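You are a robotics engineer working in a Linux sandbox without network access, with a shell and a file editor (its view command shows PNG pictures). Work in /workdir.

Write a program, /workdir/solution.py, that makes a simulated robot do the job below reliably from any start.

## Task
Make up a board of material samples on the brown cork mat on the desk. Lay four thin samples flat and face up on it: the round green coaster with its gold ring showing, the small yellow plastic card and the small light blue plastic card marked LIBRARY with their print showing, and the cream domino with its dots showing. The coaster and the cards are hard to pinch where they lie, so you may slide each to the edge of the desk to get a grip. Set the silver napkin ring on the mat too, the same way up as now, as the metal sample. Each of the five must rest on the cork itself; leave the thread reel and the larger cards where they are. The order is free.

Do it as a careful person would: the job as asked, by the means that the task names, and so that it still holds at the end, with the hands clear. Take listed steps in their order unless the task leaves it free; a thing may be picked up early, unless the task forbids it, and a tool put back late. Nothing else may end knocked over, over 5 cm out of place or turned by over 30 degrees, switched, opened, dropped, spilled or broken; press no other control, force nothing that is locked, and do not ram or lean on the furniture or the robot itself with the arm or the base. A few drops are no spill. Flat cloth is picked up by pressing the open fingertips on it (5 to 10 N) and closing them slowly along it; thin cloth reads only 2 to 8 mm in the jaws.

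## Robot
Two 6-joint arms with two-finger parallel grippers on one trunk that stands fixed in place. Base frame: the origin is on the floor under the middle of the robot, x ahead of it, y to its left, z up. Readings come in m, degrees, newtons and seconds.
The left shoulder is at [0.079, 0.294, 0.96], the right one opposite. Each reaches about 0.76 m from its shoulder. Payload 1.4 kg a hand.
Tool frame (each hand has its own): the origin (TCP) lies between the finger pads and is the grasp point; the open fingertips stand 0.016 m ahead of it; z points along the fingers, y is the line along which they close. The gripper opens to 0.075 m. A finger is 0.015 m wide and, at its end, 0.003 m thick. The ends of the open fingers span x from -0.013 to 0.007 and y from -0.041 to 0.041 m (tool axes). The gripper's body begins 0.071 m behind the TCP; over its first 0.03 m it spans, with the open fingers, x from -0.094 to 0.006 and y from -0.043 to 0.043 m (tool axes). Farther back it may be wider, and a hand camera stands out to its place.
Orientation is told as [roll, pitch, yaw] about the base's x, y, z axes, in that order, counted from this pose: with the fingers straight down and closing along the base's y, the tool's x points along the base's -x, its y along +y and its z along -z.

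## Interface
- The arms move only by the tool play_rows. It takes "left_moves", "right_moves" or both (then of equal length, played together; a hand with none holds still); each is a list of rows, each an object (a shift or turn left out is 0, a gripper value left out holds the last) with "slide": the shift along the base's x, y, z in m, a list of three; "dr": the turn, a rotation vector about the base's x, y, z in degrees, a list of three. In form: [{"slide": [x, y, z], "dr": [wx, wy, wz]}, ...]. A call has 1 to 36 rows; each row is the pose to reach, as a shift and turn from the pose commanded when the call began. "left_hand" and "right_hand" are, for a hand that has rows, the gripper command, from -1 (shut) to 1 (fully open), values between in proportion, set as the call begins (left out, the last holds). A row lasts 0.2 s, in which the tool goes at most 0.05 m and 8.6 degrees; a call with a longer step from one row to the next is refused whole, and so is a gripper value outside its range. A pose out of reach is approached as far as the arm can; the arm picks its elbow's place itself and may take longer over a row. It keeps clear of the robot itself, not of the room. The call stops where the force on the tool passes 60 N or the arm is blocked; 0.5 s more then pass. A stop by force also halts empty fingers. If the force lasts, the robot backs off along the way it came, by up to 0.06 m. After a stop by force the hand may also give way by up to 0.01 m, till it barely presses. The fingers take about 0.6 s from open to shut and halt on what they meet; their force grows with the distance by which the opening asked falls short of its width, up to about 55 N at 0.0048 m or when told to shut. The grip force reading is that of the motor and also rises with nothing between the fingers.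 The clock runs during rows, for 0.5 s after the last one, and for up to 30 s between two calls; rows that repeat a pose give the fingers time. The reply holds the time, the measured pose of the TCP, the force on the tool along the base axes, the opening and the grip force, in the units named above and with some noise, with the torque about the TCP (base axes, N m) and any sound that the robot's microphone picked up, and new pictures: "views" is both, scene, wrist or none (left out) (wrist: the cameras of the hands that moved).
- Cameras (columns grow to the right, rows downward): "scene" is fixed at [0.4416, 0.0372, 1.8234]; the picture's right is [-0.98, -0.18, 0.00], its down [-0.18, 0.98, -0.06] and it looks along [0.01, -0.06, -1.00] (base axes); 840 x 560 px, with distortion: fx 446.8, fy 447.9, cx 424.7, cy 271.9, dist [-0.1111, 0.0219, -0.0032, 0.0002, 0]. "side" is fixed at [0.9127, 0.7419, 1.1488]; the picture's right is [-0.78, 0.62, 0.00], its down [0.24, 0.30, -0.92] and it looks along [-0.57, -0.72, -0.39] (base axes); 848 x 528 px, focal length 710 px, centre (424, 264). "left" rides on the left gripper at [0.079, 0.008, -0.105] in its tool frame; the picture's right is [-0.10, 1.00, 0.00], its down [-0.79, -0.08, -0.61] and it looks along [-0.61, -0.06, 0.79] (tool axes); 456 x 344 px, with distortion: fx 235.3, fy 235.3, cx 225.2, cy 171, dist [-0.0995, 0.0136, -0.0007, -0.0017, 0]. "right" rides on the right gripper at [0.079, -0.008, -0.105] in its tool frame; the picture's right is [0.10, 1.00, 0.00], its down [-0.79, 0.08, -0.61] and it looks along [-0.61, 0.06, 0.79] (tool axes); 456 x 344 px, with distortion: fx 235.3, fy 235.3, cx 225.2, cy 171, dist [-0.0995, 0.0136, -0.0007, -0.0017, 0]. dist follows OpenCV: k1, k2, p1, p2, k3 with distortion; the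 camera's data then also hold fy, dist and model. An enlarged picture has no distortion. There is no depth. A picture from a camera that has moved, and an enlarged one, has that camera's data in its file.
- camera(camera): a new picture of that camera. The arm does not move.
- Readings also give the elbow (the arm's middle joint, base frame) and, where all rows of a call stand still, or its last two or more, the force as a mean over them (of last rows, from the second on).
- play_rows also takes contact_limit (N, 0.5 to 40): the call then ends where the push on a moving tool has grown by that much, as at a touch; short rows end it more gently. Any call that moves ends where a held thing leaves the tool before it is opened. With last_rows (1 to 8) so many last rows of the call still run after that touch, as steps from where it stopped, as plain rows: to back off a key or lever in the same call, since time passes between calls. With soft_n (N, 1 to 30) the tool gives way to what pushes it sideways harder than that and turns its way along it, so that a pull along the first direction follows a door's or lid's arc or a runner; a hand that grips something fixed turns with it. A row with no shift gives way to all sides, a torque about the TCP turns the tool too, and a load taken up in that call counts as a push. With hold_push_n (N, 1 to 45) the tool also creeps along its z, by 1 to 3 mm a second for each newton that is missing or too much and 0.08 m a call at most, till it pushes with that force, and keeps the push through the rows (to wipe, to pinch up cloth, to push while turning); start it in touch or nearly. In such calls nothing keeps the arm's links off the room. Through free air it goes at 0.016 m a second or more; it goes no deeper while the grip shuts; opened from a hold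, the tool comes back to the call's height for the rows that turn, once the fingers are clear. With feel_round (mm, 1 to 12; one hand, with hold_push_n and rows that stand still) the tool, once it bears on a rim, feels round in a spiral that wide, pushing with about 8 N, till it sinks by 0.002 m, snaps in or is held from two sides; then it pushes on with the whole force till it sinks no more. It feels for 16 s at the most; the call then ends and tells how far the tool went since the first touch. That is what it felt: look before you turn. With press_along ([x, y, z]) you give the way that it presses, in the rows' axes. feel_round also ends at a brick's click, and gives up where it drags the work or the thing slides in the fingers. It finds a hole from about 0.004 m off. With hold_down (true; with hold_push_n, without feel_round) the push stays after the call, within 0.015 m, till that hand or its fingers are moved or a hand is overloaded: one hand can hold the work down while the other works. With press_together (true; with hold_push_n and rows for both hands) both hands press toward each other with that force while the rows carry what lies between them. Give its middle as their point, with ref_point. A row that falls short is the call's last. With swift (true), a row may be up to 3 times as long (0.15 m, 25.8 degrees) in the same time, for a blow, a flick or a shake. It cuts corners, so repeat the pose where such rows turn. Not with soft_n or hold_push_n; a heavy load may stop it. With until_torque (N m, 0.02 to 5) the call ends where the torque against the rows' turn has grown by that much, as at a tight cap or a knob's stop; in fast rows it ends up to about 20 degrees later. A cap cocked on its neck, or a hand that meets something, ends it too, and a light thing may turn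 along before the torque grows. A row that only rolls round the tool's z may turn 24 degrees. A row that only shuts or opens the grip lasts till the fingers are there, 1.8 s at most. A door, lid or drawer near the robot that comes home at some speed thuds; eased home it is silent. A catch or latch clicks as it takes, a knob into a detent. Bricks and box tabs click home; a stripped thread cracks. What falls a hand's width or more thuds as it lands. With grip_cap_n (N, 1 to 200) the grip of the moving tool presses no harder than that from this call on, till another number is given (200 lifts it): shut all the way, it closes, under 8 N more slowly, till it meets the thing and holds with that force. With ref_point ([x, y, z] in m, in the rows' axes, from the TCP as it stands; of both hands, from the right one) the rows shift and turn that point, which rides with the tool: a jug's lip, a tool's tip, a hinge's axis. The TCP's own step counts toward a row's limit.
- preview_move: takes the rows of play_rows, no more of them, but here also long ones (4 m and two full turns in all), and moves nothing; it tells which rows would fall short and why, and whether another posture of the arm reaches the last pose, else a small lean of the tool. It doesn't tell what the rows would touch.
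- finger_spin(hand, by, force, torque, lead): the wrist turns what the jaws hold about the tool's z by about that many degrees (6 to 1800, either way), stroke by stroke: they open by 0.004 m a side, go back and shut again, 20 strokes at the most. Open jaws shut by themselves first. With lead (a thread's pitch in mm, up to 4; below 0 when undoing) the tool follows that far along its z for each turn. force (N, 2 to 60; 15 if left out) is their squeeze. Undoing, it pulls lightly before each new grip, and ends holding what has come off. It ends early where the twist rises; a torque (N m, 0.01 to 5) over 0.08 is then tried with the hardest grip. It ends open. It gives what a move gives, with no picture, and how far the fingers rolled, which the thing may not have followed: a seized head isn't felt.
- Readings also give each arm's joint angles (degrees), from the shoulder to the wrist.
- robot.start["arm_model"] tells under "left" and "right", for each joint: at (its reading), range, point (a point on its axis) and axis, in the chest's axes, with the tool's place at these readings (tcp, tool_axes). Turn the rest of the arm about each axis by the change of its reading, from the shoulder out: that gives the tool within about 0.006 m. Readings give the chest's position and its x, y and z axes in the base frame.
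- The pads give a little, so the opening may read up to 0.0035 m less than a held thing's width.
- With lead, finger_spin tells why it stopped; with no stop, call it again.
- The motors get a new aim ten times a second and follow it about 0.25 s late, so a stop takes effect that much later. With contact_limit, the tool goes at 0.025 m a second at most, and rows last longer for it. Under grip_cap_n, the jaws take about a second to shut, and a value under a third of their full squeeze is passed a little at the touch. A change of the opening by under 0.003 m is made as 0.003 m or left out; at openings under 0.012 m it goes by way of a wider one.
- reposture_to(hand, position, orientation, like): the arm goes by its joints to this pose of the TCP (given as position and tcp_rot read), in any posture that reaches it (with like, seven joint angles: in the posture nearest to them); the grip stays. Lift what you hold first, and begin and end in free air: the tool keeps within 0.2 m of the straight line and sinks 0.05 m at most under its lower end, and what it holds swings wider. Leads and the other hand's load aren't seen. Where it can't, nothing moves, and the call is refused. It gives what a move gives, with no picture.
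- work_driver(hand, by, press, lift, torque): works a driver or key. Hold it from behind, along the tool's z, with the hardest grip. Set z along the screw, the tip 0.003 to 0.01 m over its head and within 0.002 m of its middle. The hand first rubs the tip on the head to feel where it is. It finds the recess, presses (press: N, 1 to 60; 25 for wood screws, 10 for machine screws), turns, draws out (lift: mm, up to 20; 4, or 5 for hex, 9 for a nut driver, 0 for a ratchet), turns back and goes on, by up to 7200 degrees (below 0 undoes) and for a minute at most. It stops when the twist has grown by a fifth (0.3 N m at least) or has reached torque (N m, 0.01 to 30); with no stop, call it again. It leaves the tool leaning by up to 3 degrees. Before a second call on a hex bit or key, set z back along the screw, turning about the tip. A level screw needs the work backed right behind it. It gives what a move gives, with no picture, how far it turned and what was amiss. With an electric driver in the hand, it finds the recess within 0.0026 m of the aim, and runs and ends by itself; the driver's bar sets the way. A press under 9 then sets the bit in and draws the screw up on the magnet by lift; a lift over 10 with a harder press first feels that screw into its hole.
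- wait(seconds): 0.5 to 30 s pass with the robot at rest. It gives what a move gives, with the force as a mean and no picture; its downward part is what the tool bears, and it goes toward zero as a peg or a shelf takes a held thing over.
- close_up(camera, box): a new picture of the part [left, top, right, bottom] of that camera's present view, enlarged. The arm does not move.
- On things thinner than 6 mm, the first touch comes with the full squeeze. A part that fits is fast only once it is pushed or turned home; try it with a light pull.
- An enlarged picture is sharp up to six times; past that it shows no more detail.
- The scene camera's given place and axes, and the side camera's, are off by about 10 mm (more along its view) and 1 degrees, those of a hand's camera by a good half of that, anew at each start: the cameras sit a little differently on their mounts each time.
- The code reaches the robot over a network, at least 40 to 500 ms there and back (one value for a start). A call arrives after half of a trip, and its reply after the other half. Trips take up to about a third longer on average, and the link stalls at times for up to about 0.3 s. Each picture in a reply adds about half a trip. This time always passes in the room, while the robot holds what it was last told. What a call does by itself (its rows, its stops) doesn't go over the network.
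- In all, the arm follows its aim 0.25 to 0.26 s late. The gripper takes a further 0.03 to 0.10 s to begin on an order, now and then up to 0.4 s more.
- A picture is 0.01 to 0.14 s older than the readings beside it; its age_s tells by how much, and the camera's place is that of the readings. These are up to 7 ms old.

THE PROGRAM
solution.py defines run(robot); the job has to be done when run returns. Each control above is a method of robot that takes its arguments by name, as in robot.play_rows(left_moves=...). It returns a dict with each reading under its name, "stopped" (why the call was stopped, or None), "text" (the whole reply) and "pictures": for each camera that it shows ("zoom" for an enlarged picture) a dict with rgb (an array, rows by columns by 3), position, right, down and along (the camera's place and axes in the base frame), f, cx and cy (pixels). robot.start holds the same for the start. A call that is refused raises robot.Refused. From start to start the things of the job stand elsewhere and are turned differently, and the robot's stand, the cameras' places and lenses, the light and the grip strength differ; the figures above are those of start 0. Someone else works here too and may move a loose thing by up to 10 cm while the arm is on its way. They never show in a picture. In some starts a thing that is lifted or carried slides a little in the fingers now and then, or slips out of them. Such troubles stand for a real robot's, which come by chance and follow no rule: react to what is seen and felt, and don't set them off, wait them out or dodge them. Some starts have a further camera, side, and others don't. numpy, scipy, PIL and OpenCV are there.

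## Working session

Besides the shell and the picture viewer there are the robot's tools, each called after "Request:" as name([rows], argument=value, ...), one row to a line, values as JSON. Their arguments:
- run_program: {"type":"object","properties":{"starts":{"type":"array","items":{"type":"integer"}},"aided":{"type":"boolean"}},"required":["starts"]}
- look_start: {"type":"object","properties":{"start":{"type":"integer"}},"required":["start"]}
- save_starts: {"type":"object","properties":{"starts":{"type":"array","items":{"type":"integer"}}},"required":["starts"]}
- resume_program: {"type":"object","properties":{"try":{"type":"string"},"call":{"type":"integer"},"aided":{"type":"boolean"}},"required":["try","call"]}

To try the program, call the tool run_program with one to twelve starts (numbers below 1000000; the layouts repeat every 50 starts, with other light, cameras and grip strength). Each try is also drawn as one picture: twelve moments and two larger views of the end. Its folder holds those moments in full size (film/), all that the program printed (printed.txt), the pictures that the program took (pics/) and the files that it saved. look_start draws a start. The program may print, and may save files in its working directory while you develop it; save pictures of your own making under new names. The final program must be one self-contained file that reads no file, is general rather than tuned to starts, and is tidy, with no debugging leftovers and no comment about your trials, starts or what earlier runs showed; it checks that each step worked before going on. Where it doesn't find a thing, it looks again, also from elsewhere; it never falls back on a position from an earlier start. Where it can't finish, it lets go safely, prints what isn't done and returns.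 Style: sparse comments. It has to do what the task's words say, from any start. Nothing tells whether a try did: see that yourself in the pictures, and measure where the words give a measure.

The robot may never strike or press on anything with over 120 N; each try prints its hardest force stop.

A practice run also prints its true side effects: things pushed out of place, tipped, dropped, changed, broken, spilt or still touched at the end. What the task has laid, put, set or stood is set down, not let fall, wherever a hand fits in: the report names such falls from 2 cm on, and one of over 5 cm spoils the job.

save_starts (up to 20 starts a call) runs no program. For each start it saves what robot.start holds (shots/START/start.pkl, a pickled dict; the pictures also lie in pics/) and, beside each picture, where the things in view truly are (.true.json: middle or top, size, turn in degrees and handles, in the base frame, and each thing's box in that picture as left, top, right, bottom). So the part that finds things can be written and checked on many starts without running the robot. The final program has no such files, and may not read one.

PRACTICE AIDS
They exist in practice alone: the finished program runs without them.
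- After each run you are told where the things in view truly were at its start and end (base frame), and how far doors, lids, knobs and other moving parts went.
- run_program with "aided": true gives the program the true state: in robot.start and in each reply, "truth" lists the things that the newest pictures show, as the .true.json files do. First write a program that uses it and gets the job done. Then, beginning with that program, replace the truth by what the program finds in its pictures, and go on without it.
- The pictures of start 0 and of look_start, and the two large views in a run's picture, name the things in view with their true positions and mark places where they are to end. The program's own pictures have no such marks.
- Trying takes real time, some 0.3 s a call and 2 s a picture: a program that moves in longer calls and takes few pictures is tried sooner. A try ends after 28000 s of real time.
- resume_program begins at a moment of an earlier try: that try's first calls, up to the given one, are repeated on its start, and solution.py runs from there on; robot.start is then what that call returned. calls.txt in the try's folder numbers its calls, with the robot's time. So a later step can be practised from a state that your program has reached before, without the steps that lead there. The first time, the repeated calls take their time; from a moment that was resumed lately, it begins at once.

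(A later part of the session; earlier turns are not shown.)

```bash
cd /workdir && cat src/p3_desk.py
```

```text
# ---------------------------------------------------------------- the desk

class Desk:
    """The map: the front edge, the things of the job and the clutter, as the scene camera last saw them."""

    def __init__(self, robot):
        self.robot = robot
        view = View.of(robot.start["pictures"]["scene"])
        self.camera = view.origin, view.axes
        self.things, self.outlines = {}, {}
        self.whole = self.top = self.clutter = self.inward = self.offset = None

    def depth(self, xy):
        return xy[..., :2] @ self.inward - self.offset

    def height_at(self, xy):
        on_mat = "mat" in self.things and distance("mat", self.things["mat"], xy[:2]) < 0
        return DESK + SIZE["mat"][2] * on_mat

    def foot(self, kind):
        return DESK if kind == "mat" else self.height_at(self.things[kind])

    def enlarged(self, xy, reach):
        """A close-up that shows at least reach round a map point."""
        centre, half = self.box(xy, reach)
        box = np.r_[centre - half, centre + half].round().astype(int).tolist()
        picture = self.robot.close_up(camera="scene", box=box)["pictures"]["zoom"]
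        return View.of(picture, self.camera, self.whole.white)

    def box(self, xy, reach):
        size = np.array(self.whole.rgb.shape[1::-1])
        half = size / size[1] * reach * self.whole.matrix[0, 0] / (self.camera[0][2] - DESK)
        return np.clip(self.whole.pixel(xy), half, size - half), half

    def tiles(self, depth):
        """Close-ups that together cover the desk up to a depth."""
        xy = grid(np.array([0.55, 0.0]), 0.26 + depth, 0.03)
        xy = xy[(-0.03 < self.depth(xy)) & (self.depth(xy) < depth) & self.whole.shows(self.whole.pixel(xy), 15)]
        centres, half = self.box(xy, 0.21)
        covers = (abs(self.whole.pixel(xy) - centres[:, None]) < 0.95 * half).all(-1)
        missing, views = covers.any(0), []
        while missing.any():
            outermost = np.flatnonzero(missing)[xy[missing, 1].argmin()]
            best = ((covers & missing).sum(1) * covers[:, outermost]).argmax()
            views.append(self.enlarged(xy[best], 0.21))
            missing &= ~covers[best]
        return views

    def survey(self, depth=0.28):
        self.whole = View.of(self.robot.camera(camera="scene")["pictures"]["scene"], self.camera)
        first = self.clutter is None
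        if first:
            self.locate_edge(from_above([self.whole]))
        views = [self.whole] + self.tiles(depth)
        self.top = from_above(views)
        if first:
            self.locate(self.top, OUTLINED)
            self.level(views)
            self.locate_edge(self.top)
        self.locate(self.top, SIZE)
        self.locate_clutter()
        trace_survey(self)  #D

    def locate_edge(self, top):
        edge = find_edge(top)
        if edge is None:
            raise Setback("the desk's edge isn't to be seen")
        self.inward, self.offset = edge

    def level(self, views):
        """Corrects the scene camera's tilt and height so that the known shapes come out right."""
        kinds = [kind for kind in OUTLINED if kind in self.things]
        if "mat" not in kinds:
            raise Setback("the mat isn't to be seen")
        origin, axes = self.camera

        def residuals(v):
            camera = origin + v[2] * UP, rot([v[0], v[1], 0]) @ self.top.axes
            misfits = [self.outlines[kind].misfit(v[3 * i + 3:3 * i + 6], self.foot(kind), *camera)
                       for i, kind in enumerate(kinds)]
            return np.concatenate(misfits + [v[:3] / [0.04, 0.04, 0.1]])

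        v = robust_fit(residuals, np.concatenate([np.zeros(3)] + [self.things[kind] for kind in kinds])).x
        trace("level", v[:2] / DEG, v[2])  #D
        self.camera = origin + v[2] * UP, rot([v[0], v[1], 0]) @ axes
        for view in views:
            view.origin, view.axes = self.camera
        self.top = from_above(views)

    def find(self, top, kind):
        def on_desk(xy):
            return 0 < self.depth(xy) < 0.38

        if kind == "domino":
            return find_domino(top, self.height_at)
        if kind == "ring":
            return find_ring(top, self.height_at, on_desk)
        if kind == "reel":
            return find_reel(top, on_desk)
        found = find_outlined(top, kind, (lambda xy: DESK) if kind == "mat" else self.height_at)
        if found is None:
            return None
        self.outlines[kind] = found[1]
        return found[0]

    def locate(self, top, kinds):
        for kind in kinds:
            self.things[kind] = self.find(top, kind)
            if self.things[kind] is None:
                del self.things[kind]

    def locate_clutter(self):
        """The distance to whatever else is dark or colourful on the desk, as the scene camera sees it."""
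        light, red, yellow = self.top.tones
        mask = morph((light < -0.6) | (np.hypot(red, yellow) > 0.3), cv2.MORPH_OPEN, 7)
        along = turned(self.inward, np.pi / 2)
        front = np.array([(self.offset + d) * self.inward + s * along for d, s in ((0.02, -1), (0.02, 1), (-1, 1), (-1, -1))])
        known = np.zeros_like(mask)
        cv2.fillPoly(known, [self.top.pixel(front).astype(np.int32)], 1)
        for kind, pose in self.things.items():
            uv = np.vstack([self.top.pixel(rim(kind, pose), self.foot(kind) + z) for z in (0, SIZE[kind][2])])
            cv2.fillConvexPoly(known, cv2.convexHull(uv.astype(np.int32)), 1)
        mask &= (morph(known, cv2.MORPH_DILATE, 11) == 0) & morph(self.top.rgb.any(2), cv2.MORPH_CLOSE, 31)
        self.clutter = cv2.distanceTransform(1 - morph(mask, cv2.MORPH_OPEN, 5), cv2.DIST_L2, 3) * MAP_RES

    def room_to_clutter(self, points):
        uv = np.clip(self.top.pixel(points[..., :2], np.minimum(points[..., 2], DESK + 0.05)), 0,
                     np.array(self.clutter.shape[::-1]) - 1).astype(int)
        return np.maximum(self.clutter[uv[..., 1], uv[..., 0]] - 0.004, points[..., 2] - DESK - 0.052)

    def room_to_things(self, points, skip=()):
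        room = self.room_to_clutter(points)
        for kind, pose in self.things.items():
            if kind not in skip:
                above = points[..., 2] - self.foot(kind) - SIZE[kind][2]
                room = np.minimum(room, np.maximum(distance(kind, pose, points[..., :2]), above))
        return room

    def room_to_desk(self, points):
        above = points[..., 2] - DESK
        return np.minimum(np.maximum(-self.depth(points), above), above + 0.05)

    def room(self, tip, axes, opening, skip=()):
        """The hand's least distance from everything but the skipped things and the desk at the fingertips."""
        fingers, body = (tip[..., None, :] + part @ axes.swapaxes(-1, -2) for part in hand_points(opening))
        shanks = fingers[..., hand_points(opening)[0][:, 2] < -0.05, :]
        return np.min([self.room_to_things(fingers, skip).min(-1), self.room_to_desk(shanks).min(-1),
                       self.room_to_things(body).min(-1), self.room_to_desk(body).min(-1)], 0)

    def spread(self, tip, axes, hold):
        """The opening that leaves the fingers most room between a thing and its neighbours."""
        sides = (0.015, 0.012, 0.009, 0.006)
        rooms = [min(side, self.room(tip, axes, hold.width + 2 * side, (hold.kind, "mat")) + 0.004) for side in sides]
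        return hold.width + 2 * sides[np.argmax(rooms)]

    def sight(self, arm, sure=False):
        """Registers the arm by the outlines in its camera, and returns that camera's view.

        A large correction is accepted only if the map is sure to be up to date.
        """
        (tip, axes), view = arm.pose, arm.view()
        spread = np.repeat([0.03, 0.08] if sure else [0.006, 0.015], 3)
        outlines = [outline_near(view, kind, self.things[kind], 0.008 + 2 * spread[0])
                    for kind in OUTLINED if kind in self.things and self.lies_level(kind)]
        outlines = [outline for outline in outlines if outline]
        if not outlines:
            trace("sight: nothing")  #D
            return view

        def camera(v):
            return arm.model.camera(tip + v[:3], rot(v[3:]) @ axes)

        def misfits(v):
            return [outline.misfit(self.things[outline.kind], self.foot(outline.kind), *camera(v)) for outline in outlines]

        fit = robust_fit(lambda v: np.concatenate(misfits(v)), np.zeros(6), spread)
        trace("sight", arm.side, [(o.kind, o.count, round(float((abs(e) < 1).mean()), 2)) for o, e in zip(outlines, misfits(fit.x))], fit.x[:3] * 1000, fit.x[3:] / DEG)  #D
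        trace_sight(self, arm, outlines, fit, tip, axes)  #D
        if (abs(fit.fun) < 1).mean() > 0.7 and (abs(fit.x) < 2 * spread).all():
            arm.model.learn(arm.q, arm.way, *camera(fit.x), np.linalg.inv(fit.jac.T @ fit.jac + np.eye(6)))
            view.origin, view.axes = arm.model.camera(*arm.pose)
        return view

    def follow(self, view, kind):
        """A thing's pose as a view shows it near where the map has it, or None."""
        pose, z = self.things[kind], self.foot(kind)
        if kind == "ring":
            score, _, seen = fit_ring(view, pose[:2], z)
            trace("ring score", score)  #D
            seen = seen if score > 0.6 else None
        elif kind == "domino":
            seen = find_domino(from_above([view]), self.height_at)
        else:
            seen = follow_outlined(view, kind, pose, z)
        trace("there?", kind, None if seen is None else (seen - pose)[:2] * 1000)  #D
        return seen

    def agrees(self, kind, seen):
        return seen is not None and moved_by(kind, self.things[kind], seen) < 0.007

    def neighbours(self, kind, within):
        return [other for other, pose in self.things.items()
                if other not in (kind, "mat") and gaps(kind, self.things[kind], other, pose) < within]

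    def on_cork(self, kind):
        """Whether a thing lies on the mat and overlaps no other."""
        return ({kind, "mat"} <= self.things.keys() and border(kind, self.things[kind], self.things["mat"]) > -0.001
                and not self.neighbours(kind, -0.001))

    def lies_level(self, kind):
        if kind == "mat" or "mat" not in self.things or self.on_cork(kind):
            return True
        return gaps(kind, self.things[kind], "mat", self.things["mat"]) > -0.002 and not self.neighbours(kind, -0.002)
```

```bash
cd /workdir && cat src/p1_vision.py
```

```text
"""Lays the coaster, both small cards, the domino and the napkin ring on the cork mat.

Everything is planned in a map frame: the scene camera's view of the desk, levelled and scaled
on things of known size. Each arm is registered to that map through its hand camera.
"""
import itertools
from collections import Counter
from contextlib import suppress
from dataclasses import dataclass
from functools import partial

import cv2
import numpy as np
from scipy.linalg import block_diag
from scipy.optimize import least_squares
from scipy.spatial.transform import Rotation

DEG = np.pi / 180
UP = np.array([0.0, 0.0, 1.0])
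DESK = 0.735  # the desk top in the map frame; its height for each arm is found by sight
SIZE = {
    "mat": (0.2595, 0.1895, 0.007),
    "coaster": (0.0958, 0.0958, 0.006),
    "yellow card": (0.085, 0.054, 0.001),
    "blue card": (0.085, 0.054, 0.001),
    "domino": (0.048, 0.024, 0.008),
    "ring": (0.045, 0.045, 0.028),
    "reel": (0.030, 0.030, 0.045),
}
ROUND = ("coaster", "ring", "reel")
FLAT = ("coaster", "yellow card", "blue card")
OUTLINED = ("mat",) + FLAT
SAMPLES = FLAT + ("domino", "ring")
PIPS = np.array([[-0.012, 0], [0.006, 0.006], [0.006, -0.006], [0.018, 0.006], [0.018, -0.006]])
MAP_X, MAP_Y, MAP_RES = (0.26, 0.90), (-0.72, 0.72), 0.001


class Setback(Exception):
    """A step didn't work; the desk has to be looked at afresh."""


class Slipped(Setback):
    """The robot felt a thing leave its fingers."""


# ---------------------------------------------------------------- geometry

def rot(vector):
    return cv2.Rodrigues(np.asarray(vector, float))[0]


def rotvec(matrix):
    return Rotation.from_matrix(matrix).as_rotvec()


def heading(angle):
    return np.stack([np.cos(angle), np.sin(angle)], -1)


def turned(xy, angle):
    c, s = np.cos(angle), np.sin(angle)
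    return np.stack([c * xy[..., 0] - s * xy[..., 1], s * xy[..., 0] + c * xy[..., 1]], -1)


def norm(v):
    return np.linalg.norm(v, axis=-1)


def distance(kind, pose, xy):
    """Signed distance from points to the footprint of a thing at pose (x, y, yaw)."""
    if kind in ROUND:
        return norm(xy - pose[..., :2]) - SIZE[kind][0] / 2
    d = np.abs(turned(xy - pose[..., :2], -pose[..., 2])) - np.array(SIZE[kind][:2]) / 2
    return norm(np.maximum(d, 0)) + np.minimum(d.max(-1), 0)


def rim(kind, pose=np.zeros(3), count=24):
    points = heading(np.arange(count) * 2 * np.pi / count)
    if kind not in ROUND:
        points = points / np.abs(points).max(1, keepdims=True)
    return pose[..., :2] + turned(points * np.array(SIZE[kind][:2]) / 2, pose[..., 2])


def gaps(kind, poses, other, pose):
    """The gap between a thing at each of many poses and another thing; below zero where they overlap."""
    if kind in ROUND:
        return distance(other, pose, poses[..., :2]) - SIZE[kind][0] / 2
    if other in ROUND:
        return distance(kind, poses, pose[:2]) - SIZE[other][0] / 2
    c, s = abs(np.cos(poses[..., 2:] - pose[2])), abs(np.sin(poses[..., 2:] - pose[2]))
    a, b = np.array(SIZE[kind][:2]) / 2, np.array(SIZE[other][:2]) / 2
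    apart = poses[..., :2] - pose[:2]
    return np.maximum((abs(turned(apart, -poses[..., 2])) - a - c * b - s * b[::-1]).max(-1),
                      (abs(turned(apart, -pose[2])) - b - c * a - s * a[::-1]).max(-1))


def extent(kind, poses, angle):
    """How far a thing reaches from its middle in the direction of angle."""
    if kind in ROUND:
        return SIZE[kind][0] / 2 + 0 * (poses[..., 2] - angle)
    return abs(heading(angle - poses[..., 2])) @ SIZE[kind][:2] / 2


def border(kind, poses, mat):
    """How much cork shows round a thing at its narrowest; below zero where it sticks out."""
    reach = np.stack([extent(kind, poses, mat[2] + turn) for turn in (0, np.pi / 2)], -1)
    return (np.array(SIZE["mat"][:2]) / 2 - abs(turned(poses[..., :2] - mat[:2], -mat[2])) - reach).min(-1)


def moved_by(kind, pose, other):
    return abs(distance(kind, pose, rim(kind, other))).max()


# ---------------------------------------------------------------- pictures

def sample(image, uv):
    uv = np.asarray(uv, np.float32)
    return cv2.remap(image, uv[..., 0], uv[..., 1], cv2.INTER_LINEAR)


def blur(image, sigma):
    return cv2.GaussianBlur(image.astype(np.float32), (0, 0), sigma)


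def morph(mask, operation, size):
    kernel = cv2.getStructuringElement(cv2.MORPH_ELLIPSE, (size, size))
    return cv2.morphologyEx(mask.astype(np.uint8), operation, kernel)


def tones(colour):
    """Log lightness, red over green and green over blue of colours relative to the desk's."""
    log = np.log(colour + 0.02)
    return log.mean(-1), log[..., 0] - log[..., 1], log[..., 1] - log[..., 2]


def has_colour(kind, light, red, yellow):
    if kind == "mat":
        return (red > 0.13) & (yellow > 0.2) & (light > -1.3) & (abs(red - 0.79 * yellow) < 0.51 * yellow)
    if kind == "coaster":
        return (red < -0.07) & (yellow > -0.02) & (light < -0.45) & (yellow - red > 0.14)
    if kind == "yellow card":
        return (abs(yellow - 0.28) < 0.17) & (abs(red - 0.035) < 0.075) & (light > -0.55) & (red < 0.45 * yellow)
    return (red + yellow < -0.045) & (red < -0.02) & (light > -0.45)


class View:
    """A picture with its camera, in colours relative to the desk's white."""

    def __init__(self, rgb, origin, axes, matrix, dist=np.zeros(5), white=None):
        self.rgb, self.origin, self.axes, self.matrix, self.dist = rgb, origin, axes, matrix, dist
        self.white = self.desk_white() if white is None else white
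        self.colour = (blur(rgb, 0.7) / self.white).astype(np.float32)
        self.grey, self.tones = self.colour.mean(2), tones(self.colour)

    @classmethod
    def of(cls, picture, pose=None, white=None):
        if pose is None:
            axes = np.column_stack([picture["right"], picture["down"], picture["along"]])
            pose = np.array(picture["position"]), rot(rotvec(axes))
        matrix = np.array([[picture["f"], 0, picture["cx"] - 0.5],
                           [0, picture.get("fy", picture["f"]), picture["cy"] - 0.5], [0, 0, 1]])
        return cls(picture["rgb"], *pose, matrix, np.array(picture.get("dist", np.zeros(5)), float), white)

    def desk_white(self):
        height, width = self.rgb.shape[:2]
        uv = np.mgrid[2:width:5, 2:height:5].reshape(2, -1).T
        xy = self.ground(uv)
        on_desk = (abs(xy[:, 0] - 0.62) < 0.15) & (abs(xy[:, 1]) < 0.6)
        if on_desk.sum() > 50:
            uv = uv[on_desk]
        colours = self.rgb[uv[:, 1], uv[:, 0]].astype(float)
        level = colours.min(1)
        return np.maximum(np.median(colours[level >= 0.85 * np.percentile(level, 95)], 0), 1)

    def rays(self, uv):
        uv = np.asarray(uv, float).reshape(-1, 1, 2)
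        xy = cv2.undistortPointsIter(uv, self.matrix, self.dist, None, None, (3, 20, 1e-9))[:, 0]
        return np.column_stack([xy, np.ones(len(xy))])

    def ground(self, uv, z=DESK):
        d = self.rays(uv) @ self.axes.T
        return self.origin[:2] + d[:, :2] * (z - self.origin[2]) / np.minimum(d[:, 2:], -1e-3)

    def pixel(self, xy, z=DESK):
        d = (xy - self.origin[:2]) @ self.axes[:2] + np.multiply.outer(z - self.origin[2], self.axes[2])
        depth = np.maximum(d[..., 2], 1e-3)
        x, y = d[..., 0] / depth, d[..., 1] / depth
        k1, k2, p1, p2, k3 = self.dist
        r = x * x + y * y
        gain = 1 + r * (k1 + r * (k2 + r * k3))
        bent = np.stack([x * gain + 2 * p1 * x * y + p2 * (r + 2 * x * x),
                         y * gain + 2 * p2 * x * y + p1 * (r + 2 * y * y)], -1)
        return bent * np.diag(self.matrix)[:2] + self.matrix[:2, 2]

    def shows(self, uv, border=2):
        return ((uv > border) & (uv < np.array(self.rgb.shape[1::-1]) - 1 - border)).all(-1)

    def blobs(self, kind):
        mask = morph(has_colour(kind, *self.tones), cv2.MORPH_OPEN, 3)
        if kind == "coaster":
            dark = (self.tones[0] < -0.45) & (self.tones[1] < 0.08)
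            mask |= morph(morph(mask, cv2.MORPH_OPEN, 9), cv2.MORPH_DILATE, 19) & dark
        mask = morph(mask, cv2.MORPH_CLOSE, 7)
        contours = cv2.findContours(mask, cv2.RETR_EXTERNAL, cv2.CHAIN_APPROX_NONE)[0]
        return [c[:, 0] for c in contours if cv2.contourArea(c) > 250]


class Outline:
    """Sub-pixel edge points of a coloured blob, as rays of the camera that saw it."""

    def __init__(self, view, kind, contour):
        count = len(contour)
        at = np.linspace(0, count, min(160 if kind == "mat" else 80, count // 3), endpoint=False).astype(int)
        along = (contour[(at + 5) % count] - contour[at - 5]).astype(float)
        along /= norm(along)[:, None] + 1e-9
        out = turned(along, np.pi / 2)
        uv = contour[at, None] + out[:, None] * np.arange(-5, 5.1, 0.5)[:, None]
        profile = sample(view.colour, uv)
        inner, outer = profile[:, :3].mean(1), profile[:, -3:].mean(1)
        if kind == "coaster":
            green = has_colour(kind, *tones(profile))
            inner[:] = np.median(profile[green], 0) if green.any() else 0
        step = outer - inner
        axis = step - (0.5 if kind == "coaster" else 0.95) * step.mean(1, keepdims=True)
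        share = ((profile - inner[:, None]) * axis[:, None]).sum(2) / ((step * axis).sum(1)[:, None] + 1e-9)
        shift = 5.25 - 0.5 * np.clip(2 * share - 0.5, 0, 1).sum(1)
        lit = profile[:, -6:].max(2).min(1) > 0.48
        good = (has_colour(kind, *tones(inner)) & ~has_colour(kind, *tones(outer))
                & lit & (abs(shift) < 3.5) & view.shows(uv).all(1) & (norm(along) > 0.5))
        self.kind, self.count = kind, int(good.sum())
        if self.count:
            points = (contour[at] + out * shift[:, None])[good]
            self.rays, here = view.rays(points), view.ground(points)
            a, b = view.ground(points + out[good]) - here, view.ground(points + along[good]) - here
            size = abs(a[:, 0] * b[:, 1] - a[:, 1] * b[:, 0]) / (norm(b) + 1e-9) + 1e-6
            self.pixel_angle = size / (view.origin[2] - DESK)

    def misfit(self, pose, z, origin, axes):
        """Distances in pixels between the edge points and the silhouette of the thing lying at z."""
        d = self.rays @ axes.T
        slope = d[:, :2] / np.minimum(d[:, 2:], -1e-3)
        bevel = 0.001 if self.kind == "mat" else 0
        low, high = (distance(self.kind, pose, origin[:2] + slope * (level - origin[2]))
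                     for level in (z + bevel, z + SIZE[self.kind][2] - bevel))
        return np.minimum(low, high) / self.pixel_angle / (origin[2] - DESK)


def robust_fit(residuals, guess, spread=np.inf):
    """Least squares that discount outliers, held near the guess by its spread."""
    def loss(power, z):
        base = 1 + z
        rho = np.array([(base ** power - 1) / power, base ** (power - 1), (power - 1) * base ** (power - 2)])
        rho[:, -len(guess):] = np.broadcast_arrays(z[-len(guess):], 1, 0)
        return rho

    x = guess
    for power, scale in ((0.5, 1.0), (0.01, 0.7)):
        fit = least_squares(lambda v: np.r_[residuals(v), (v - guess) / spread], x,
                            loss=partial(loss, power), f_scale=scale, x_scale=0.01, max_nfev=50)
        x = fit.x
    fit.fun, fit.jac = fit.fun[:-len(guess)], fit.jac[:-len(guess)]
    return fit


# ---------------------------------------------------------------- finding things

def outline_near(view, kind, pose, reach):
    """The outline round all patches of a thing's colour that lie within reach of its footprint."""
    patches = [c for c in view.blobs(kind) if np.percentile(distance(kind, pose, view.ground(c[::4])), 60) < reach]
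    if not patches:
        return None
    mask = cv2.fillConvexPoly(np.zeros(view.grey.shape, np.uint8), cv2.convexHull(np.vstack(patches)), 1)
    outline = Outline(view, kind, cv2.findContours(mask, cv2.RETR_EXTERNAL, cv2.CHAIN_APPROX_NONE)[0][0][:, 0])
    return outline if outline.count >= 15 else None


def follow_outlined(view, kind, guess, z):
    """The pose of a thing that lies near a guess, or None."""
    outline = outline_near(view, kind, guess, 0.025)
    if outline is None:
        return None
    fit = robust_fit(lambda v: outline.misfit(guess + v[:3], z + v[3], view.origin, view.axes) / 1.5,
                     np.zeros(4), [0.02, 0.02, 0.5, 0.004])
    trace("follow", kind, outline.count, (abs(fit.fun) < 1.2).mean(), fit.x * [1000, 1000, 1 / DEG, 1000])  #D
    return guess + fit.x[:3] if (abs(fit.fun) < 1.2).mean() > 0.65 and abs(fit.x[3]) < 0.02 else None


def find_outlined(top, kind, height_at):
    """The blob whose edge best fits the thing's known shape, as (pose, outline)."""
    length, width, _ = SIZE[kind]
    girth = np.pi * length if kind in ROUND else 2 * (length + width)
    best, found = 0.4, None
    for contour in top.blobs(kind):
        hull = cv2.convexHull(contour)[:, 0]
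        if not 0.35 < cv2.contourArea(hull) * MAP_RES ** 2 / (length * width) < 1.6:
            continue
        outline = Outline(top, kind, contour)
        if outline.count < 15:
            continue
        z = height_at(top.ground(hull.mean(0))[0])
        centre, _, angle = cv2.minAreaRect(top.ground(hull, z).astype(np.float32))
        for yaw in (angle, angle + 90)[:1 if kind in ROUND else 2]:
            fit = robust_fit(lambda pose: outline.misfit(pose, z, top.origin, top.axes) / (1 + 8 * length),
                             np.r_[centre, yaw * DEG])
            spacing = cv2.arcLength(contour, True) * MAP_RES / min(160 if kind == "mat" else 80, len(contour) // 3)
            score = ((abs(fit.fun) < 1.2).sum() - (fit.fun > 2).sum()) * spacing / girth
            if score > best:
                best, found = score, (fit.x, outline)
    return found


def find_domino(top, height_at):
    spots = blur(top.grey, 3.5) - blur(top.grey, 1.0)
    peaks = (spots == cv2.dilate(spots, np.ones((7, 7)))) & (spots > 0.08)
    uv = np.argwhere(peaks)[:, ::-1].astype(float)[:30000]
    if len(uv) < len(PIPS):
        return None
    around = sample(top.colour.min(2), uv[:, None] + 4.7 * heading(np.arange(12) * 30 * DEG))
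    middle = sample(top.grey, uv[:, None])[:, 0]
    uv = uv[(np.sort(around, 1)[:, 1] > middle + 0.2) & (np.median(around, 1) > 0.65)]
    if len(uv) < len(PIPS):
        return None
    xy = top.ground(uv, DESK + SIZE["domino"][2])
    span = PIPS[3] - PIPS[0]
    best, found = 0.0025, None
    for i, j in np.argwhere(abs(norm(xy[:, None] - xy) - norm(span)) < 0.003):
        yaw = np.arctan2(*(xy[j] - xy[i])[::-1]) - np.arctan2(span[1], span[0])
        chosen = norm((xy[i] + turned(PIPS - PIPS[0], yaw))[:, None] - xy).argmin(1)
        seen = top.ground(uv[chosen], height_at(xy[chosen].mean(0)) + SIZE["domino"][2])
        a, b = PIPS - PIPS.mean(0), seen - seen.mean(0)
        yaw = np.arctan2((a[:, 0] * b[:, 1] - a[:, 1] * b[:, 0]).sum(), (a * b).sum())
        error = norm(turned(a, yaw) - b).max()
        if error < best:
            best, found = error, np.r_[seen.mean(0) - turned(PIPS.mean(0), yaw), yaw]
    return found


def radial_slope(top, image, centres, radius, z):
    """How the image changes outward across a level circle round each centre."""
    spokes = heading(np.arange(40) * 9 * DEG)
    inner, outer = (sample(image, top.pixel(centres[:, None] + (radius + d) * spokes, z)) for d in (-0.0012, 0.0012))
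    return outer - inner


def dips(image, inner, outer, depth, count):
    """Pixels of the deepest blobs that are darker than what surrounds them."""
    contrast = blur(image, outer) - blur(image, inner)
    found = np.argwhere((contrast == cv2.dilate(contrast, np.ones((21, 21)))) & (contrast > depth))
    return found[np.argsort(-contrast[tuple(found.T)])[:count], ::-1]


def grid(centre, reach, step):
    ticks = np.arange(-reach, reach + step / 2, step)
    return centre + np.stack(np.meshgrid(ticks, ticks), -1).reshape(-1, 2)


def fit_ring(view, guess, z):
    """How sharply a rim shows near a guess, whether it is colourless round a dark hollow, and its pose."""
    radius, height = SIZE["ring"][0] / 2, SIZE["ring"][2]
    centres = grid(guess, 0.01, 0.001)
    edges = [np.sqrt(np.minimum(abs(radial_slope(view, view.grey, centres, r, z + height)), 0.15) / 0.15).mean(1)
             for r in (radius - 0.004, radius)]
    score = np.sqrt(edges[0] * edges[1])
    centre = centres[score.argmax()]
    spokes = heading(np.arange(24) * 15 * DEG)[None]
    wall = sample(view.colour, view.pixel(centre + (radius - 0.002) * spokes, z + height))[0]
    hollow = sample(view.grey, view.pixel(centre + 0.005 * spokes, z + height / 2)).mean()
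    tint = np.median(np.ptp(wall, axis=1) / (wall.mean(1) + 0.02))
    trace("ring?", centre, score.max(), tint, hollow, wall.mean(), level=2)  #D
    return score.max(), tint < 0.25 and 0.12 < hollow < wall.mean() - 0.05, np.r_[centre, 0.0]


def find_ring(top, height_at, on_desk):
    best, found = 0.5, None
    for uv in dips(top.grey, 8, 22, 0.04, 80):
        z = height_at(top.ground(uv)[0])
        guess = top.ground(uv, z + SIZE["ring"][2] / 2)[0]
        if on_desk(guess):
            score, silver, pose = fit_ring(top, guess, z)
            if silver and score > best:
                best, found = score, pose
    return found


def find_reel(top, on_desk):
    """A plain white disc that stands out from its own shadow."""
    grey = top.colour.min(2)
    radius, z = SIZE["reel"][0] / 2, DESK + SIZE["reel"][2]
    best, found = 0.55, None
    for uv in dips(grey, 10, 30, 0.015, 120):
        centre = top.ground(uv, z - 0.03)[0]
        if not on_desk(centre):
            continue
        centres = grid(centre, 0.027, 0.0015)
        slope = np.clip(-radial_slope(top, grey, centres, radius, z) / 0.08, -1, 1)
        score = (np.sign(slope) * np.sqrt(abs(slope))).mean(1)
        centre = centres[score.argmax()]
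        face = sample(grey, top.pixel(grid(centre, 0.008, 0.002), z)[None])
        trace("reel?", centre, score.max(), face.min(), level=2)  #D
        if score.max() > best and face.min() > 0.75:
            best, found = score.max(), np.r_[centre, 0.0]
    return found


def find_edge(top):
    """The desk's front edge as (normal pointing onto the desk, offset): the innermost long step to white."""
    pale = blur(1.6 * top.colour[..., 2] - 0.6 * top.colour[..., 0], 0.8)
    ys, xs = np.arange(-0.55, 0.55, 0.004), np.arange(0.32, 0.58, 0.001)

    def steps(x, slope, width):
        xy = np.stack(np.broadcast_arrays(x[:, None] + slope * ys, ys), -1)
        inner, outer = (sample(pale, top.pixel(xy + [d, 0])) for d in (width, -width))
        return inner - outer, inner

    slopes = np.arange(-0.27, 0.27, 0.004)
    scores = []
    for slope in slopes:
        (near, _), (far, inner) = steps(xs, slope, 0.003), steps(xs, slope, 0.007)
        scores.append((np.clip(np.minimum(near, far) / 0.08, 0, 1) * (inner > 0.8)).mean(1))
    i, j = np.unravel_index(np.argmax(scores), (len(slopes), len(xs)))
    trace("edge score", scores[i][j], level=2)  #D
    if scores[i][j] < 0.25:
        return None
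    near = xs[j] + np.arange(-0.006, 0.006, 0.00025)
    step = steps(near, slopes[i], 0.001)[0]
    wide, inner = steps(xs[j:j + 1], slopes[i], 0.007)
    good = (wide[0] > 0.03) & (inner[0] > 0.8)
    x = (near[step.argmax(0)] + slopes[i] * ys)[good]
    offset, slope = robust_fit(lambda v: (v[0] + v[1] * ys[good] - x) / 0.001, [xs[j], slopes[i]]).x
    scale = np.hypot(1, slope)
    return np.array([1, -slope]) / scale, offset / scale


def from_above(views):
    """One camera's pictures merged into one that looks straight down, later ones on top."""
    origin = views[0].origin
    xs, ys = np.arange(MAP_X[1], MAP_X[0], -MAP_RES), np.arange(MAP_Y[1], MAP_Y[0], -MAP_RES)
    xy = np.stack(np.meshgrid(xs, ys, indexing="ij"), -1)
    rgb = np.zeros(xy.shape[:2] + (3,), np.uint8)
    for view in views:
        uv = view.pixel(xy)
        shown = view.shows(uv, 1)
        rgb[shown] = sample(view.rgb, uv)[shown]
    focal = (origin[2] - DESK) / MAP_RES
    matrix = np.array([[focal, 0, (ys[0] - origin[1]) / MAP_RES], [0, focal, (xs[0] - origin[0]) / MAP_RES], [0, 0, 1]])
    axes = np.array([[0.0, -1, 0], [-1, 0, 0], [0, 0, -1]])
    return View(rgb, origin, axes, matrix, white=views[0].white)
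```

```bash
cd /workdir && cat src/p2_arm.py; cat dev/build.sh; ls dev; ls runs 2>/dev/null | tail -20; ls
```

```text
# ---------------------------------------------------------------- the arms

OPEN = 0.075
TIP = np.array([0.003, 0.0, 0.0135])
STIFFNESS = np.array([80, 80, 80, 10, 10, 10])  # of the joints, N m per radian
FRICTION = np.array([[0.19, 0.02, 0.16, 0.14, 0.31, 0.19], [0, 0.078, 0.04, 0.16, 0, 0]]) * DEG  # lag, and per N m
DROOP = np.array([0, 0.14, 0.09, 0, 0, 0]) * DEG
PLATE = np.array([0.158, 0.431, 0.027])  # half the size of the plate that the arms stand on
FINGERS_DOWN = np.diag([-1.0, 1.0, -1.0])
FINGERS_AHEAD = np.array([[0.0, 0, 1], [0, 1, 0], [-1, 0, 0]])


def spin(axis, angle):
    c, s = np.cos(angle), np.sin(angle)
    i, j = (axis + 1) % 3, (axis + 2) % 3
    matrix = np.zeros(np.shape(angle) + (3, 3))
    matrix[..., axis, axis] = 1
    matrix[..., i, i], matrix[..., i, j], matrix[..., j, i], matrix[..., j, j] = c, -s, s, c
    return matrix


def attitude(yaw, pitch, roll=0.0):
    """Tool axes for fingers heading to yaw and pitched down; unrolled, the jaws close sideways."""
    return spin(2, yaw) @ spin(1, pitch) @ spin(0, roll) @ FINGERS_AHEAD


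def forward(axes):
    level = axes[..., 2] * [1, 1, 0]
    return level / (norm(level)[..., None] + 1e-9)


def point(xy, z):
    xy = np.asarray(xy, float)
    return np.concatenate([xy, np.zeros_like(xy[..., :1])], -1) + np.multiply.outer(z, UP)


def hand_points(opening):
    """Points on the fingers and on the rest of the hand, in tool axes from between the fingertips."""
    fingers = []
    for depth, back, thick in ((0, 0.005, 0.003), (0.012, 0.017, 0.005), (0.025, 0.03, 0.008),
                               (0.04, 0.045, 0.013), (0.055, 0.062, 0.018), (0.075, 0.095, 0.025)):
        for x in np.linspace(0.006, -back, 2 + int(back / 0.012)):
            fingers += [(x, side * (opening / 2 + t), -depth) for side in (-1, 1) for t in (0, thick)]
    body = list(itertools.product(np.linspace(-0.095, 0.006, 5), np.linspace(-0.043, 0.043, 5), (-0.087, -0.115)))
    body += [(x - 0.045, y, z) for x, y in 0.036 * heading(np.arange(8) * 45 * DEG) for z in (-0.15, -0.19, -0.22)]
    body += list(itertools.product((0.064, 0.098), (-0.022, 0.022), (-0.113, -0.145)))
    return np.array(fingers), np.array(body)


def weight_torques(q):
    levers = np.cos(np.cumsum(q[..., 1:4], -1)) * [7.5, 4.6, 1.4]
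    torques = np.zeros_like(q)
    torques[..., 1:4] = np.cumsum(levers[..., ::-1], -1)[..., ::-1]
    return torques


class Chain:
    """Closed-form kinematics of the fingertips; the joints are azimuth, three pitches, wrist yaw and roll."""

    def __init__(self, start, side):
        model, frame = start["arm_model"][side], np.array(start["chest axes"])
        points = start["chest position"] + np.array(model["point"] + [model["tcp"]]) @ frame
        axes = np.array(model["axis"]) @ frame
        tool = (np.array(model["tool_axes"]) @ frame).T
        wrist = points[5] + axes[5] * ((points[6] - points[5]) @ axes[5])
        outward = np.cross(axes[1], UP)
        links = np.diff([points[1], points[3], points[4], wrist], axis=0)
        self.base = np.r_[points[0][:2], points[1][2]]
        self.neck = (points[1] - points[0]) @ outward
        self.lengths = norm(links)
        self.hand = (points[7] - wrist) @ tool + TIP
        bends = np.diff(np.arctan2(-links[:, 2], links @ outward), prepend=0)
        ranges = np.array(model["range"]) * DEG
        pitches = ranges[[1, 3, 4]] + (bends - np.array(model["at"])[[1, 3, 4]] * DEG)[:, None]
        self.limits = np.vstack([[-2, 2], pitches, ranges[5:] - ranges[5:].mean(1, keepdims=True)])
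        self.limits[2, 0] = 8 * DEG

    def forward(self, q):
        pitches = np.cumsum(q[..., 1:4], -1)
        radius, drop = self.neck + np.cos(pitches) @ self.lengths, np.sin(pitches) @ self.lengths
        axes = spin(2, q[..., 0]) @ spin(1, pitches[..., 2]) @ attitude(q[..., 4], 0.0, q[..., 5])
        return self.base + point(heading(q[..., 0]) * radius[..., None], -drop) + axes @ self.hand, axes

    def inverse(self, tip, axes):
        wrist = tip - axes @ self.hand - self.base
        azimuth = np.arctan2(wrist[..., 1], wrist[..., 0])
        m = spin(2, -azimuth) @ axes @ FINGERS_AHEAD.T
        pitch = np.arctan2(-m[..., 2, 0], m[..., 0, 0])
        yaw, roll = np.arcsin(np.clip(m[..., 1, 0], -1, 1)), np.arctan2(-m[..., 1, 2], m[..., 1, 1])
        upper, fore, link = self.lengths
        r, drop = norm(wrist[..., :2]) - self.neck - link * np.cos(pitch), -wrist[..., 2] - link * np.sin(pitch)
        elbow = np.arccos(np.clip((r * r + drop * drop - upper ** 2 - fore ** 2) / (2 * upper * fore), -1, 1))
        shoulder = np.arctan2(drop, r) - np.arctan2(fore * np.sin(elbow), upper + fore * np.cos(elbow))
        return np.stack([azimuth, shoulder, elbow, pitch - shoulder - elbow, yaw, roll], -1)

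    def slack(self, q):
        """The angle left to the nearest joint limit, or less where the hand nears the robot's body."""
        pitches = np.cumsum(q[..., 1:4], -1)
        radii, drops = (np.cumsum(part(pitches) * self.lengths, -1) for part in (np.cos, np.sin))
        wrist = self.base + point(heading(q[..., :1]) * (self.neck + radii[..., 1:, None]), -drops[..., 1:])
        tip, axes = self.forward(q)
        hand = tip[..., None, :] + [[-0.045, 0, -0.1], [0.081, 0, -0.136]] @ axes.swapaxes(-1, -2)
        beyond = abs(np.concatenate([wrist, hand], -2) - (self.base[2] - 0.135) * UP) - PLATE
        room = (norm(np.maximum(beyond, 0)) - [0.051, 0.037, 0.055, 0.024]).min(-1)
        room = np.minimum(room, norm(hand[..., 1, :2] - self.base[:2]) - 0.064)
        return np.minimum(np.minimum(q - self.limits[:, 0], self.limits[:, 1] - q).min(-1), 8 * (room - 0.003))


class Registration:
    """Where an arm and its camera truly are on the map.

    The values are base shift and tilt, joint offsets, sag, backlash, and the camera's skew and shift.
    A smooth warp takes up what they don't explain.
    """

    MEAN = np.r_[np.zeros(11), np.array([0.03, 0.03, 0.33, 0.14, 0.03, 0, 0, 0.05, 0.03]) * DEG, np.zeros(6)]
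    SPREAD = np.r_[[0.025] * 3, np.array([0.5, 0.6, 1.2, 0.8, 0.8, 3, 2, 3, 0.05, 0.05, 0.15]
                                         + [0.035] * 6 + [0.5] * 3) * DEG, [0.008] * 3]

    def __init__(self, chain, mount):
        self.chain, self.mount = chain, mount
        self.forget()

    def forget(self):
        self.values, self.fixes = self.MEAN.copy(), []
        self.knots = self.pulls = np.zeros((0, 3))

    @staticmethod
    def joint_error(values, q, way):
        error = values[5:11] - values[14:20] * way + np.zeros_like(q)
        error[..., 1:4] += values[11:14] * weight_torques(q)[..., 1:4]
        return error

    def nearness(self, tip):
        return np.exp(-0.5 * (norm(tip[..., None, :] - self.knots) / 0.15) ** 2)

    def unwarped(self, q, way, values):
        tip, axes = self.chain.forward(q + self.joint_error(values, q, way))
        tilt = rot([values[3], values[4], 0])
        return self.chain.base + values[:3] + (tip - self.chain.base) @ tilt.T, tilt @ axes

    def pose(self, q, way=0.0):
        tip, axes = self.unwarped(q, way, self.values)
        return tip + self.nearness(tip + self.nearness(tip) @ self.pulls) @ self.pulls, axes

    def joints(self, tip, axes):
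        tilt = rot([self.values[3], self.values[4], 0])
        tip = tip - self.nearness(tip) @ self.pulls - self.values[:3]
        q = self.chain.inverse(self.chain.base + (tip - self.chain.base) @ tilt, tilt.T @ axes)
        read = q - self.joint_error(self.values, q, 0.0)
        read[..., 2] *= q[..., 2] > 0
        return read

    def camera(self, tip, axes, values=None):
        skew, shift = (self.values if values is None else values)[20:].reshape(2, 3)
        axes = axes @ rot(skew)
        return tip + axes @ (self.mount[0] + shift), axes @ self.mount[1]

    def learn(self, q, way, origin, axes, covariance):
        """Refits to one more measured camera pose, with as much warp and camera shift as there is evidence of."""
        self.fixes.append((q, way, origin, axes, covariance))
        qs, ways, origins, frames, noise = map(np.array, zip(*self.fixes))
        ahead = -(self.mount[0] + self.values[23:]) @ self.mount[1]
        self.knots = origins + frames @ ahead

        def errors(values):
            origin, axes = self.camera(*self.unwarped(qs, ways, values), values)
            return np.hstack([self.knots - origin - axes @ ahead, rotvec(frames @ axes.swapaxes(1, 2))]).ravel()

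        def solve(warp, shift):
            freedom = np.r_[np.ones(23), [shift] * 3] ** 2
            field = warp ** 2 * np.kron(self.nearness(self.knots), np.diag([1, 1, 1, 0, 0, 0]))
            scatter = np.tile(np.diag([0.0006 + 0.1 * warp] * 3 + [0.003] * 3) ** 2, (len(qs), 1, 1))
            scatter[-1] /= 4
            doubt = np.ones(len(qs))
            for _ in range(4):
                loose = (noise + scatter) * doubt[:, None, None]
                total = freedom * slopes @ slopes.T + field + block_diag(*loose)
                weights = np.linalg.solve(total, error).reshape(-1, 6)
                doubt = 1 + doubt * np.einsum("ni,nij,nj->n", weights, loose, weights) / 20
            surprise = error @ weights.ravel() + np.linalg.slogdet(total)[1]
            return surprise, freedom * (weights.ravel() @ slopes), warp ** 2 * weights[:, :3]

        for _ in range(2):
            error = errors(self.values)
            slopes = np.column_stack([error - errors(self.values + step) for step in np.diag(self.SPREAD) / 100]) * 100
            error += slopes @ ((self.values - self.MEAN) / self.SPREAD)
            fits = itertools.starmap(solve, itertools.product((0.0003, 0.002, 0.006), (0.08, 1)))
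            _, scaled, self.pulls = min(fits, key=lambda fit: fit[0])
            self.values = self.MEAN + scaled * self.SPREAD


class Arm:
    """Moves one hand in map coordinates, allowing for the friction in its joints."""

    def __init__(self, robot, side):
        self.robot, self.side, self.outward = robot, side, 1 if side == "left" else -1
        self.chain = Chain(robot.start, side)
        self.way, self.push, self.idle_squeeze = np.zeros(6), np.zeros(3), np.inf
        self.mounted, self.registered, self.barred = False, False, []
        self.read(robot.start)
        self.aim = self.q.copy()
        tip, axes = self.chain.forward(self.q)
        view = View.of(robot.start["pictures"][side])
        self.model = Registration(self.chain, [(view.origin - tip) @ axes, axes.T @ view.axes])
        self.rest = self.chain.inverse(self.chain.base + [0.17, 0.2 * self.outward, -0.03],
                                       attitude(45 * DEG * self.outward, 80 * DEG))

    def read(self, reply):
        axes = Rotation.from_euler("xyz", reply[self.side + "_tcp_rot"], degrees=True).as_matrix() @ FINGERS_DOWN
        self.q = self.chain.inverse(reply[self.side + "_position"] + axes @ TIP, axes)
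        self.opening, self.squeeze = reply[self.side + "_gripper_width"], reply[self.side + "_grasp_force"]

    @property
    def pose(self):
        return self.model.pose(self.q, self.way)

    def away(self, xy):
        return norm(xy[..., :2] - self.chain.base[:2] - self.model.values[:2])

    def slack(self, tip, axes):
        """As the chain's, but none near postures that the arm has failed to reach."""
        q = self.model.joints(tip, axes)
        return np.min([self.chain.slack(q)] + [norm(q - barred) - 6 * DEG for barred in self.barred], 0)

    def play(self, path, opening=None, push=np.zeros(3)):
        """Follows joint targets while the fingertips push with a force."""
        aims, last, way = [self.aim], self.q, self.way
        for q in path:
            way = np.clip(way + (q - last) / (0.12 * DEG), -1, 1)
            aim = q - DROOP + way * (self.model.values[14:20] + FRICTION[0] + FRICTION[1] * abs(weight_torques(q)))
            self.push += np.clip(push - self.push, -1.5, 1.5) if push.any() else -self.push
            levers = (self.chain.forward(q + 1e-4 * np.eye(6))[0] - self.chain.forward(q)[0]) / 1e-4
            aim += levers @ self.push / STIFFNESS
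            aim = np.clip(aim, self.chain.limits[:, 0] + 0.5 * DEG, self.chain.limits[:, 1] - 0.5 * DEG)
            tips, axes = self.chain.forward(np.array([aims[-1], aim]))
            parts = 1 + int(max(norm(tips[1] - tips[0]) / 0.043, norm(rotvec(axes[1] @ axes[0].T)) / (8 * DEG)))
            aims += list(np.linspace(aims[-1], aim, parts + 1)[1:])
            last = q
        for first in range(1, len(aims), 36):
            self.send(np.array(aims[first:first + 36]), opening)
        self.way = way

    def send(self, aims, opening):
        tips, axes = self.chain.forward(np.vstack([self.aim, aims]))
        tcp = tips - axes @ TIP
        shifts, turns = (tcp[1:] - tcp[0]).round(6), (rotvec(axes[1:] @ axes[0].T) / DEG).round(4)
        order = {self.side + "_moves": [{"slide": a.tolist(), "dr": b.tolist()} for a, b in zip(shifts, turns)]}
        if opening is not None:
            order[self.side + "_hand"] = float(np.clip(2 * opening / OPEN - 1, -1, 1))
        self.sent = np.vstack([self.aim, aims])  #D
        reply = self.robot.play_rows(**order)
        self.read(reply)
        trace_reply(self, reply)  #D
        self.aim = aims[-1]
        if reply["stopped"] or "out of reach" in reply["text"]:
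            self.aim, self.way = self.q.copy(), np.zeros(6)
            if "left the tool" in reply["text"]:
                raise Slipped(f"something slipped from the {self.side} hand")
            self.barred.append(aims[-1])
            raise Setback(f"the {self.side} arm stopped short: {reply['stopped'] or 'out of reach'}")

    def eased(self, path_at, step):
        """Joint targets along a path of 0..1 that start and end slowly, about step apart at the fastest."""
        tips, axes = self.model.pose(path_at(np.linspace(0, 1, 21)))
        turns = norm(rotvec(axes[1:] @ axes[:-1].swapaxes(1, 2)))
        count = 2 + int(1.5 * np.maximum(norm(np.diff(tips, axis=0)), 0.3 * turns).sum() / step)
        return path_at((1 - np.cos(np.linspace(0, np.pi, count + 1)[1:])) / 2)

    def straight(self, start, end):
        turn = rotvec(end[1] @ start[1].T)
        return lambda s: self.model.joints(start[0] + np.outer(s, end[0] - start[0]),
                                           Rotation.from_rotvec(np.outer(s, turn)).as_matrix() @ start[1])

    def line(self, tip, axes, step=0.012, start=None, **options):
        self.play(self.eased(self.straight(start or self.pose, (tip, axes)), step), **options)

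    def reach(self, tip, axes, within=0.002, **options):
        """A straight move through free air, corrected till the readings agree."""
        self.line(tip, axes, **options)
        aim = tip
        for _ in range(3):
            miss = self.pose[0] - tip
            trace("  miss", miss * 1000, level=2)  #D
            if norm(miss) < within:
                break
            aim = aim - 0.5 * miss
            self.play([self.model.joints(aim, axes)])
        trace("  reached", self.pose[0], "miss", (self.pose[0] - tip) * 1000)  #D

    def grip(self, opening):
        self.send(np.tile(self.aim, (4, 1)), opening)

    def view(self, height=None):
        """A picture from the hand camera; height is that of the fingertips where they bear on something."""
        tip, axes = self.pose
        camera = self.model.camera(tip if height is None else point(tip[:2], height), axes)
        return View.of(self.robot.camera(camera=self.side)["pictures"][self.side], camera)

    def find_mount(self):
        """Places the hand camera against the open fingertips that it sees; False if they don't stand out."""
        corners = np.array([[0.0045, side * (self.opening / 2 + 0.0013), -0.0004] for side in (-1, 1)])
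        whole = View.of(self.robot.start["pictures"][self.side], self.model.mount)
        u, v = whole.pixel(corners[:, :2], corners[:, 2]).mean(0).astype(int).tolist()
        picture = self.robot.close_up(camera=self.side, box=[u - 112, v - 84, u + 112, v + 84])["pictures"]["zoom"]
        view = View.of(picture, self.model.mount)
        bright = blur(view.rgb.max(2), 0.7)
        black, white = np.percentile(bright, [4, 85])
        dark = morph(bright < black + 0.4 * (white - black), cv2.MORPH_OPEN, 3)
        height, width = dark.shape
        ends = []
        for left in (0, width // 2):
            _, labels, stats, _ = cv2.connectedComponentsWithStats(dark[:, left:left + width // 2])
            rooted = [k for k in np.unique(labels[-1]) if k]
            if not rooted:
                return False
            rows, columns = np.nonzero(labels == max(rooted, key=lambda k: stats[k, cv2.CC_STAT_AREA]))
            if not 3 < (rows == rows.min() + 8).sum() < 22:
                return False
            ends.append([left + columns[rows < rows.min() + 2].mean(), rows.min() - 1])
        seen = view.rays(ends)[:, :2]

        def residuals(origin):
            d = (corners - origin) @ view.axes
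            return (d[:, :2] / d[:, 2:] - seen).ravel()

        fit = least_squares(residuals, view.origin)
        trace("mount", self.side, (fit.x - view.origin) * 1000, abs(fit.fun).max())  #D
        if abs(fit.fun).max() > 0.008 or norm(fit.x - view.origin) > 0.025:
            return False
        self.model.mount[0] = fit.x
        return True


#!/bin/bash
# build.sh dev|peek|final
cd /workdir
if [ "$1" = final ]; then cat src/p?_*.py | grep -v '#D$' > solution.py
else (cat src/p?_*.py dev/tail.py; [ "$1" = peek ] && echo "PEEK = True" || echo "PEEK = False"; echo "$2") > solution.py; fi
python3 -m py_compile solution.py && wc -l solution.py
base.py
base2.py
build.sh
cal0.pkl
cal0.py
cal1.py
cal2.py
cal3.pkl
cal3.py
cal4.py
cal5.py
ed.py
geo.py
kin.py
lag.py
lib.py
mock.py
mont.py
peeks.py
rel.py
resight.py
s.sh
sights.pkl
sights.py
slides.py
sum.py
t_plan.py
t_vis.py
tail.py
tr.sh
vis0.py
x_body.py
x_nudge.py
x_slip.py
014_start12
014_start18
014_start19
014_start20
014_start21
014_start22
014_start23
014_start24
014_start29
014_start33
014_start34
014_start36
015_start11
015_start33
015_start34
015_start36
016_start11
016_start33
016_start34
016_start36
__pycache__
dev
pics
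runs
shots
solution.py
src
start0
view
```

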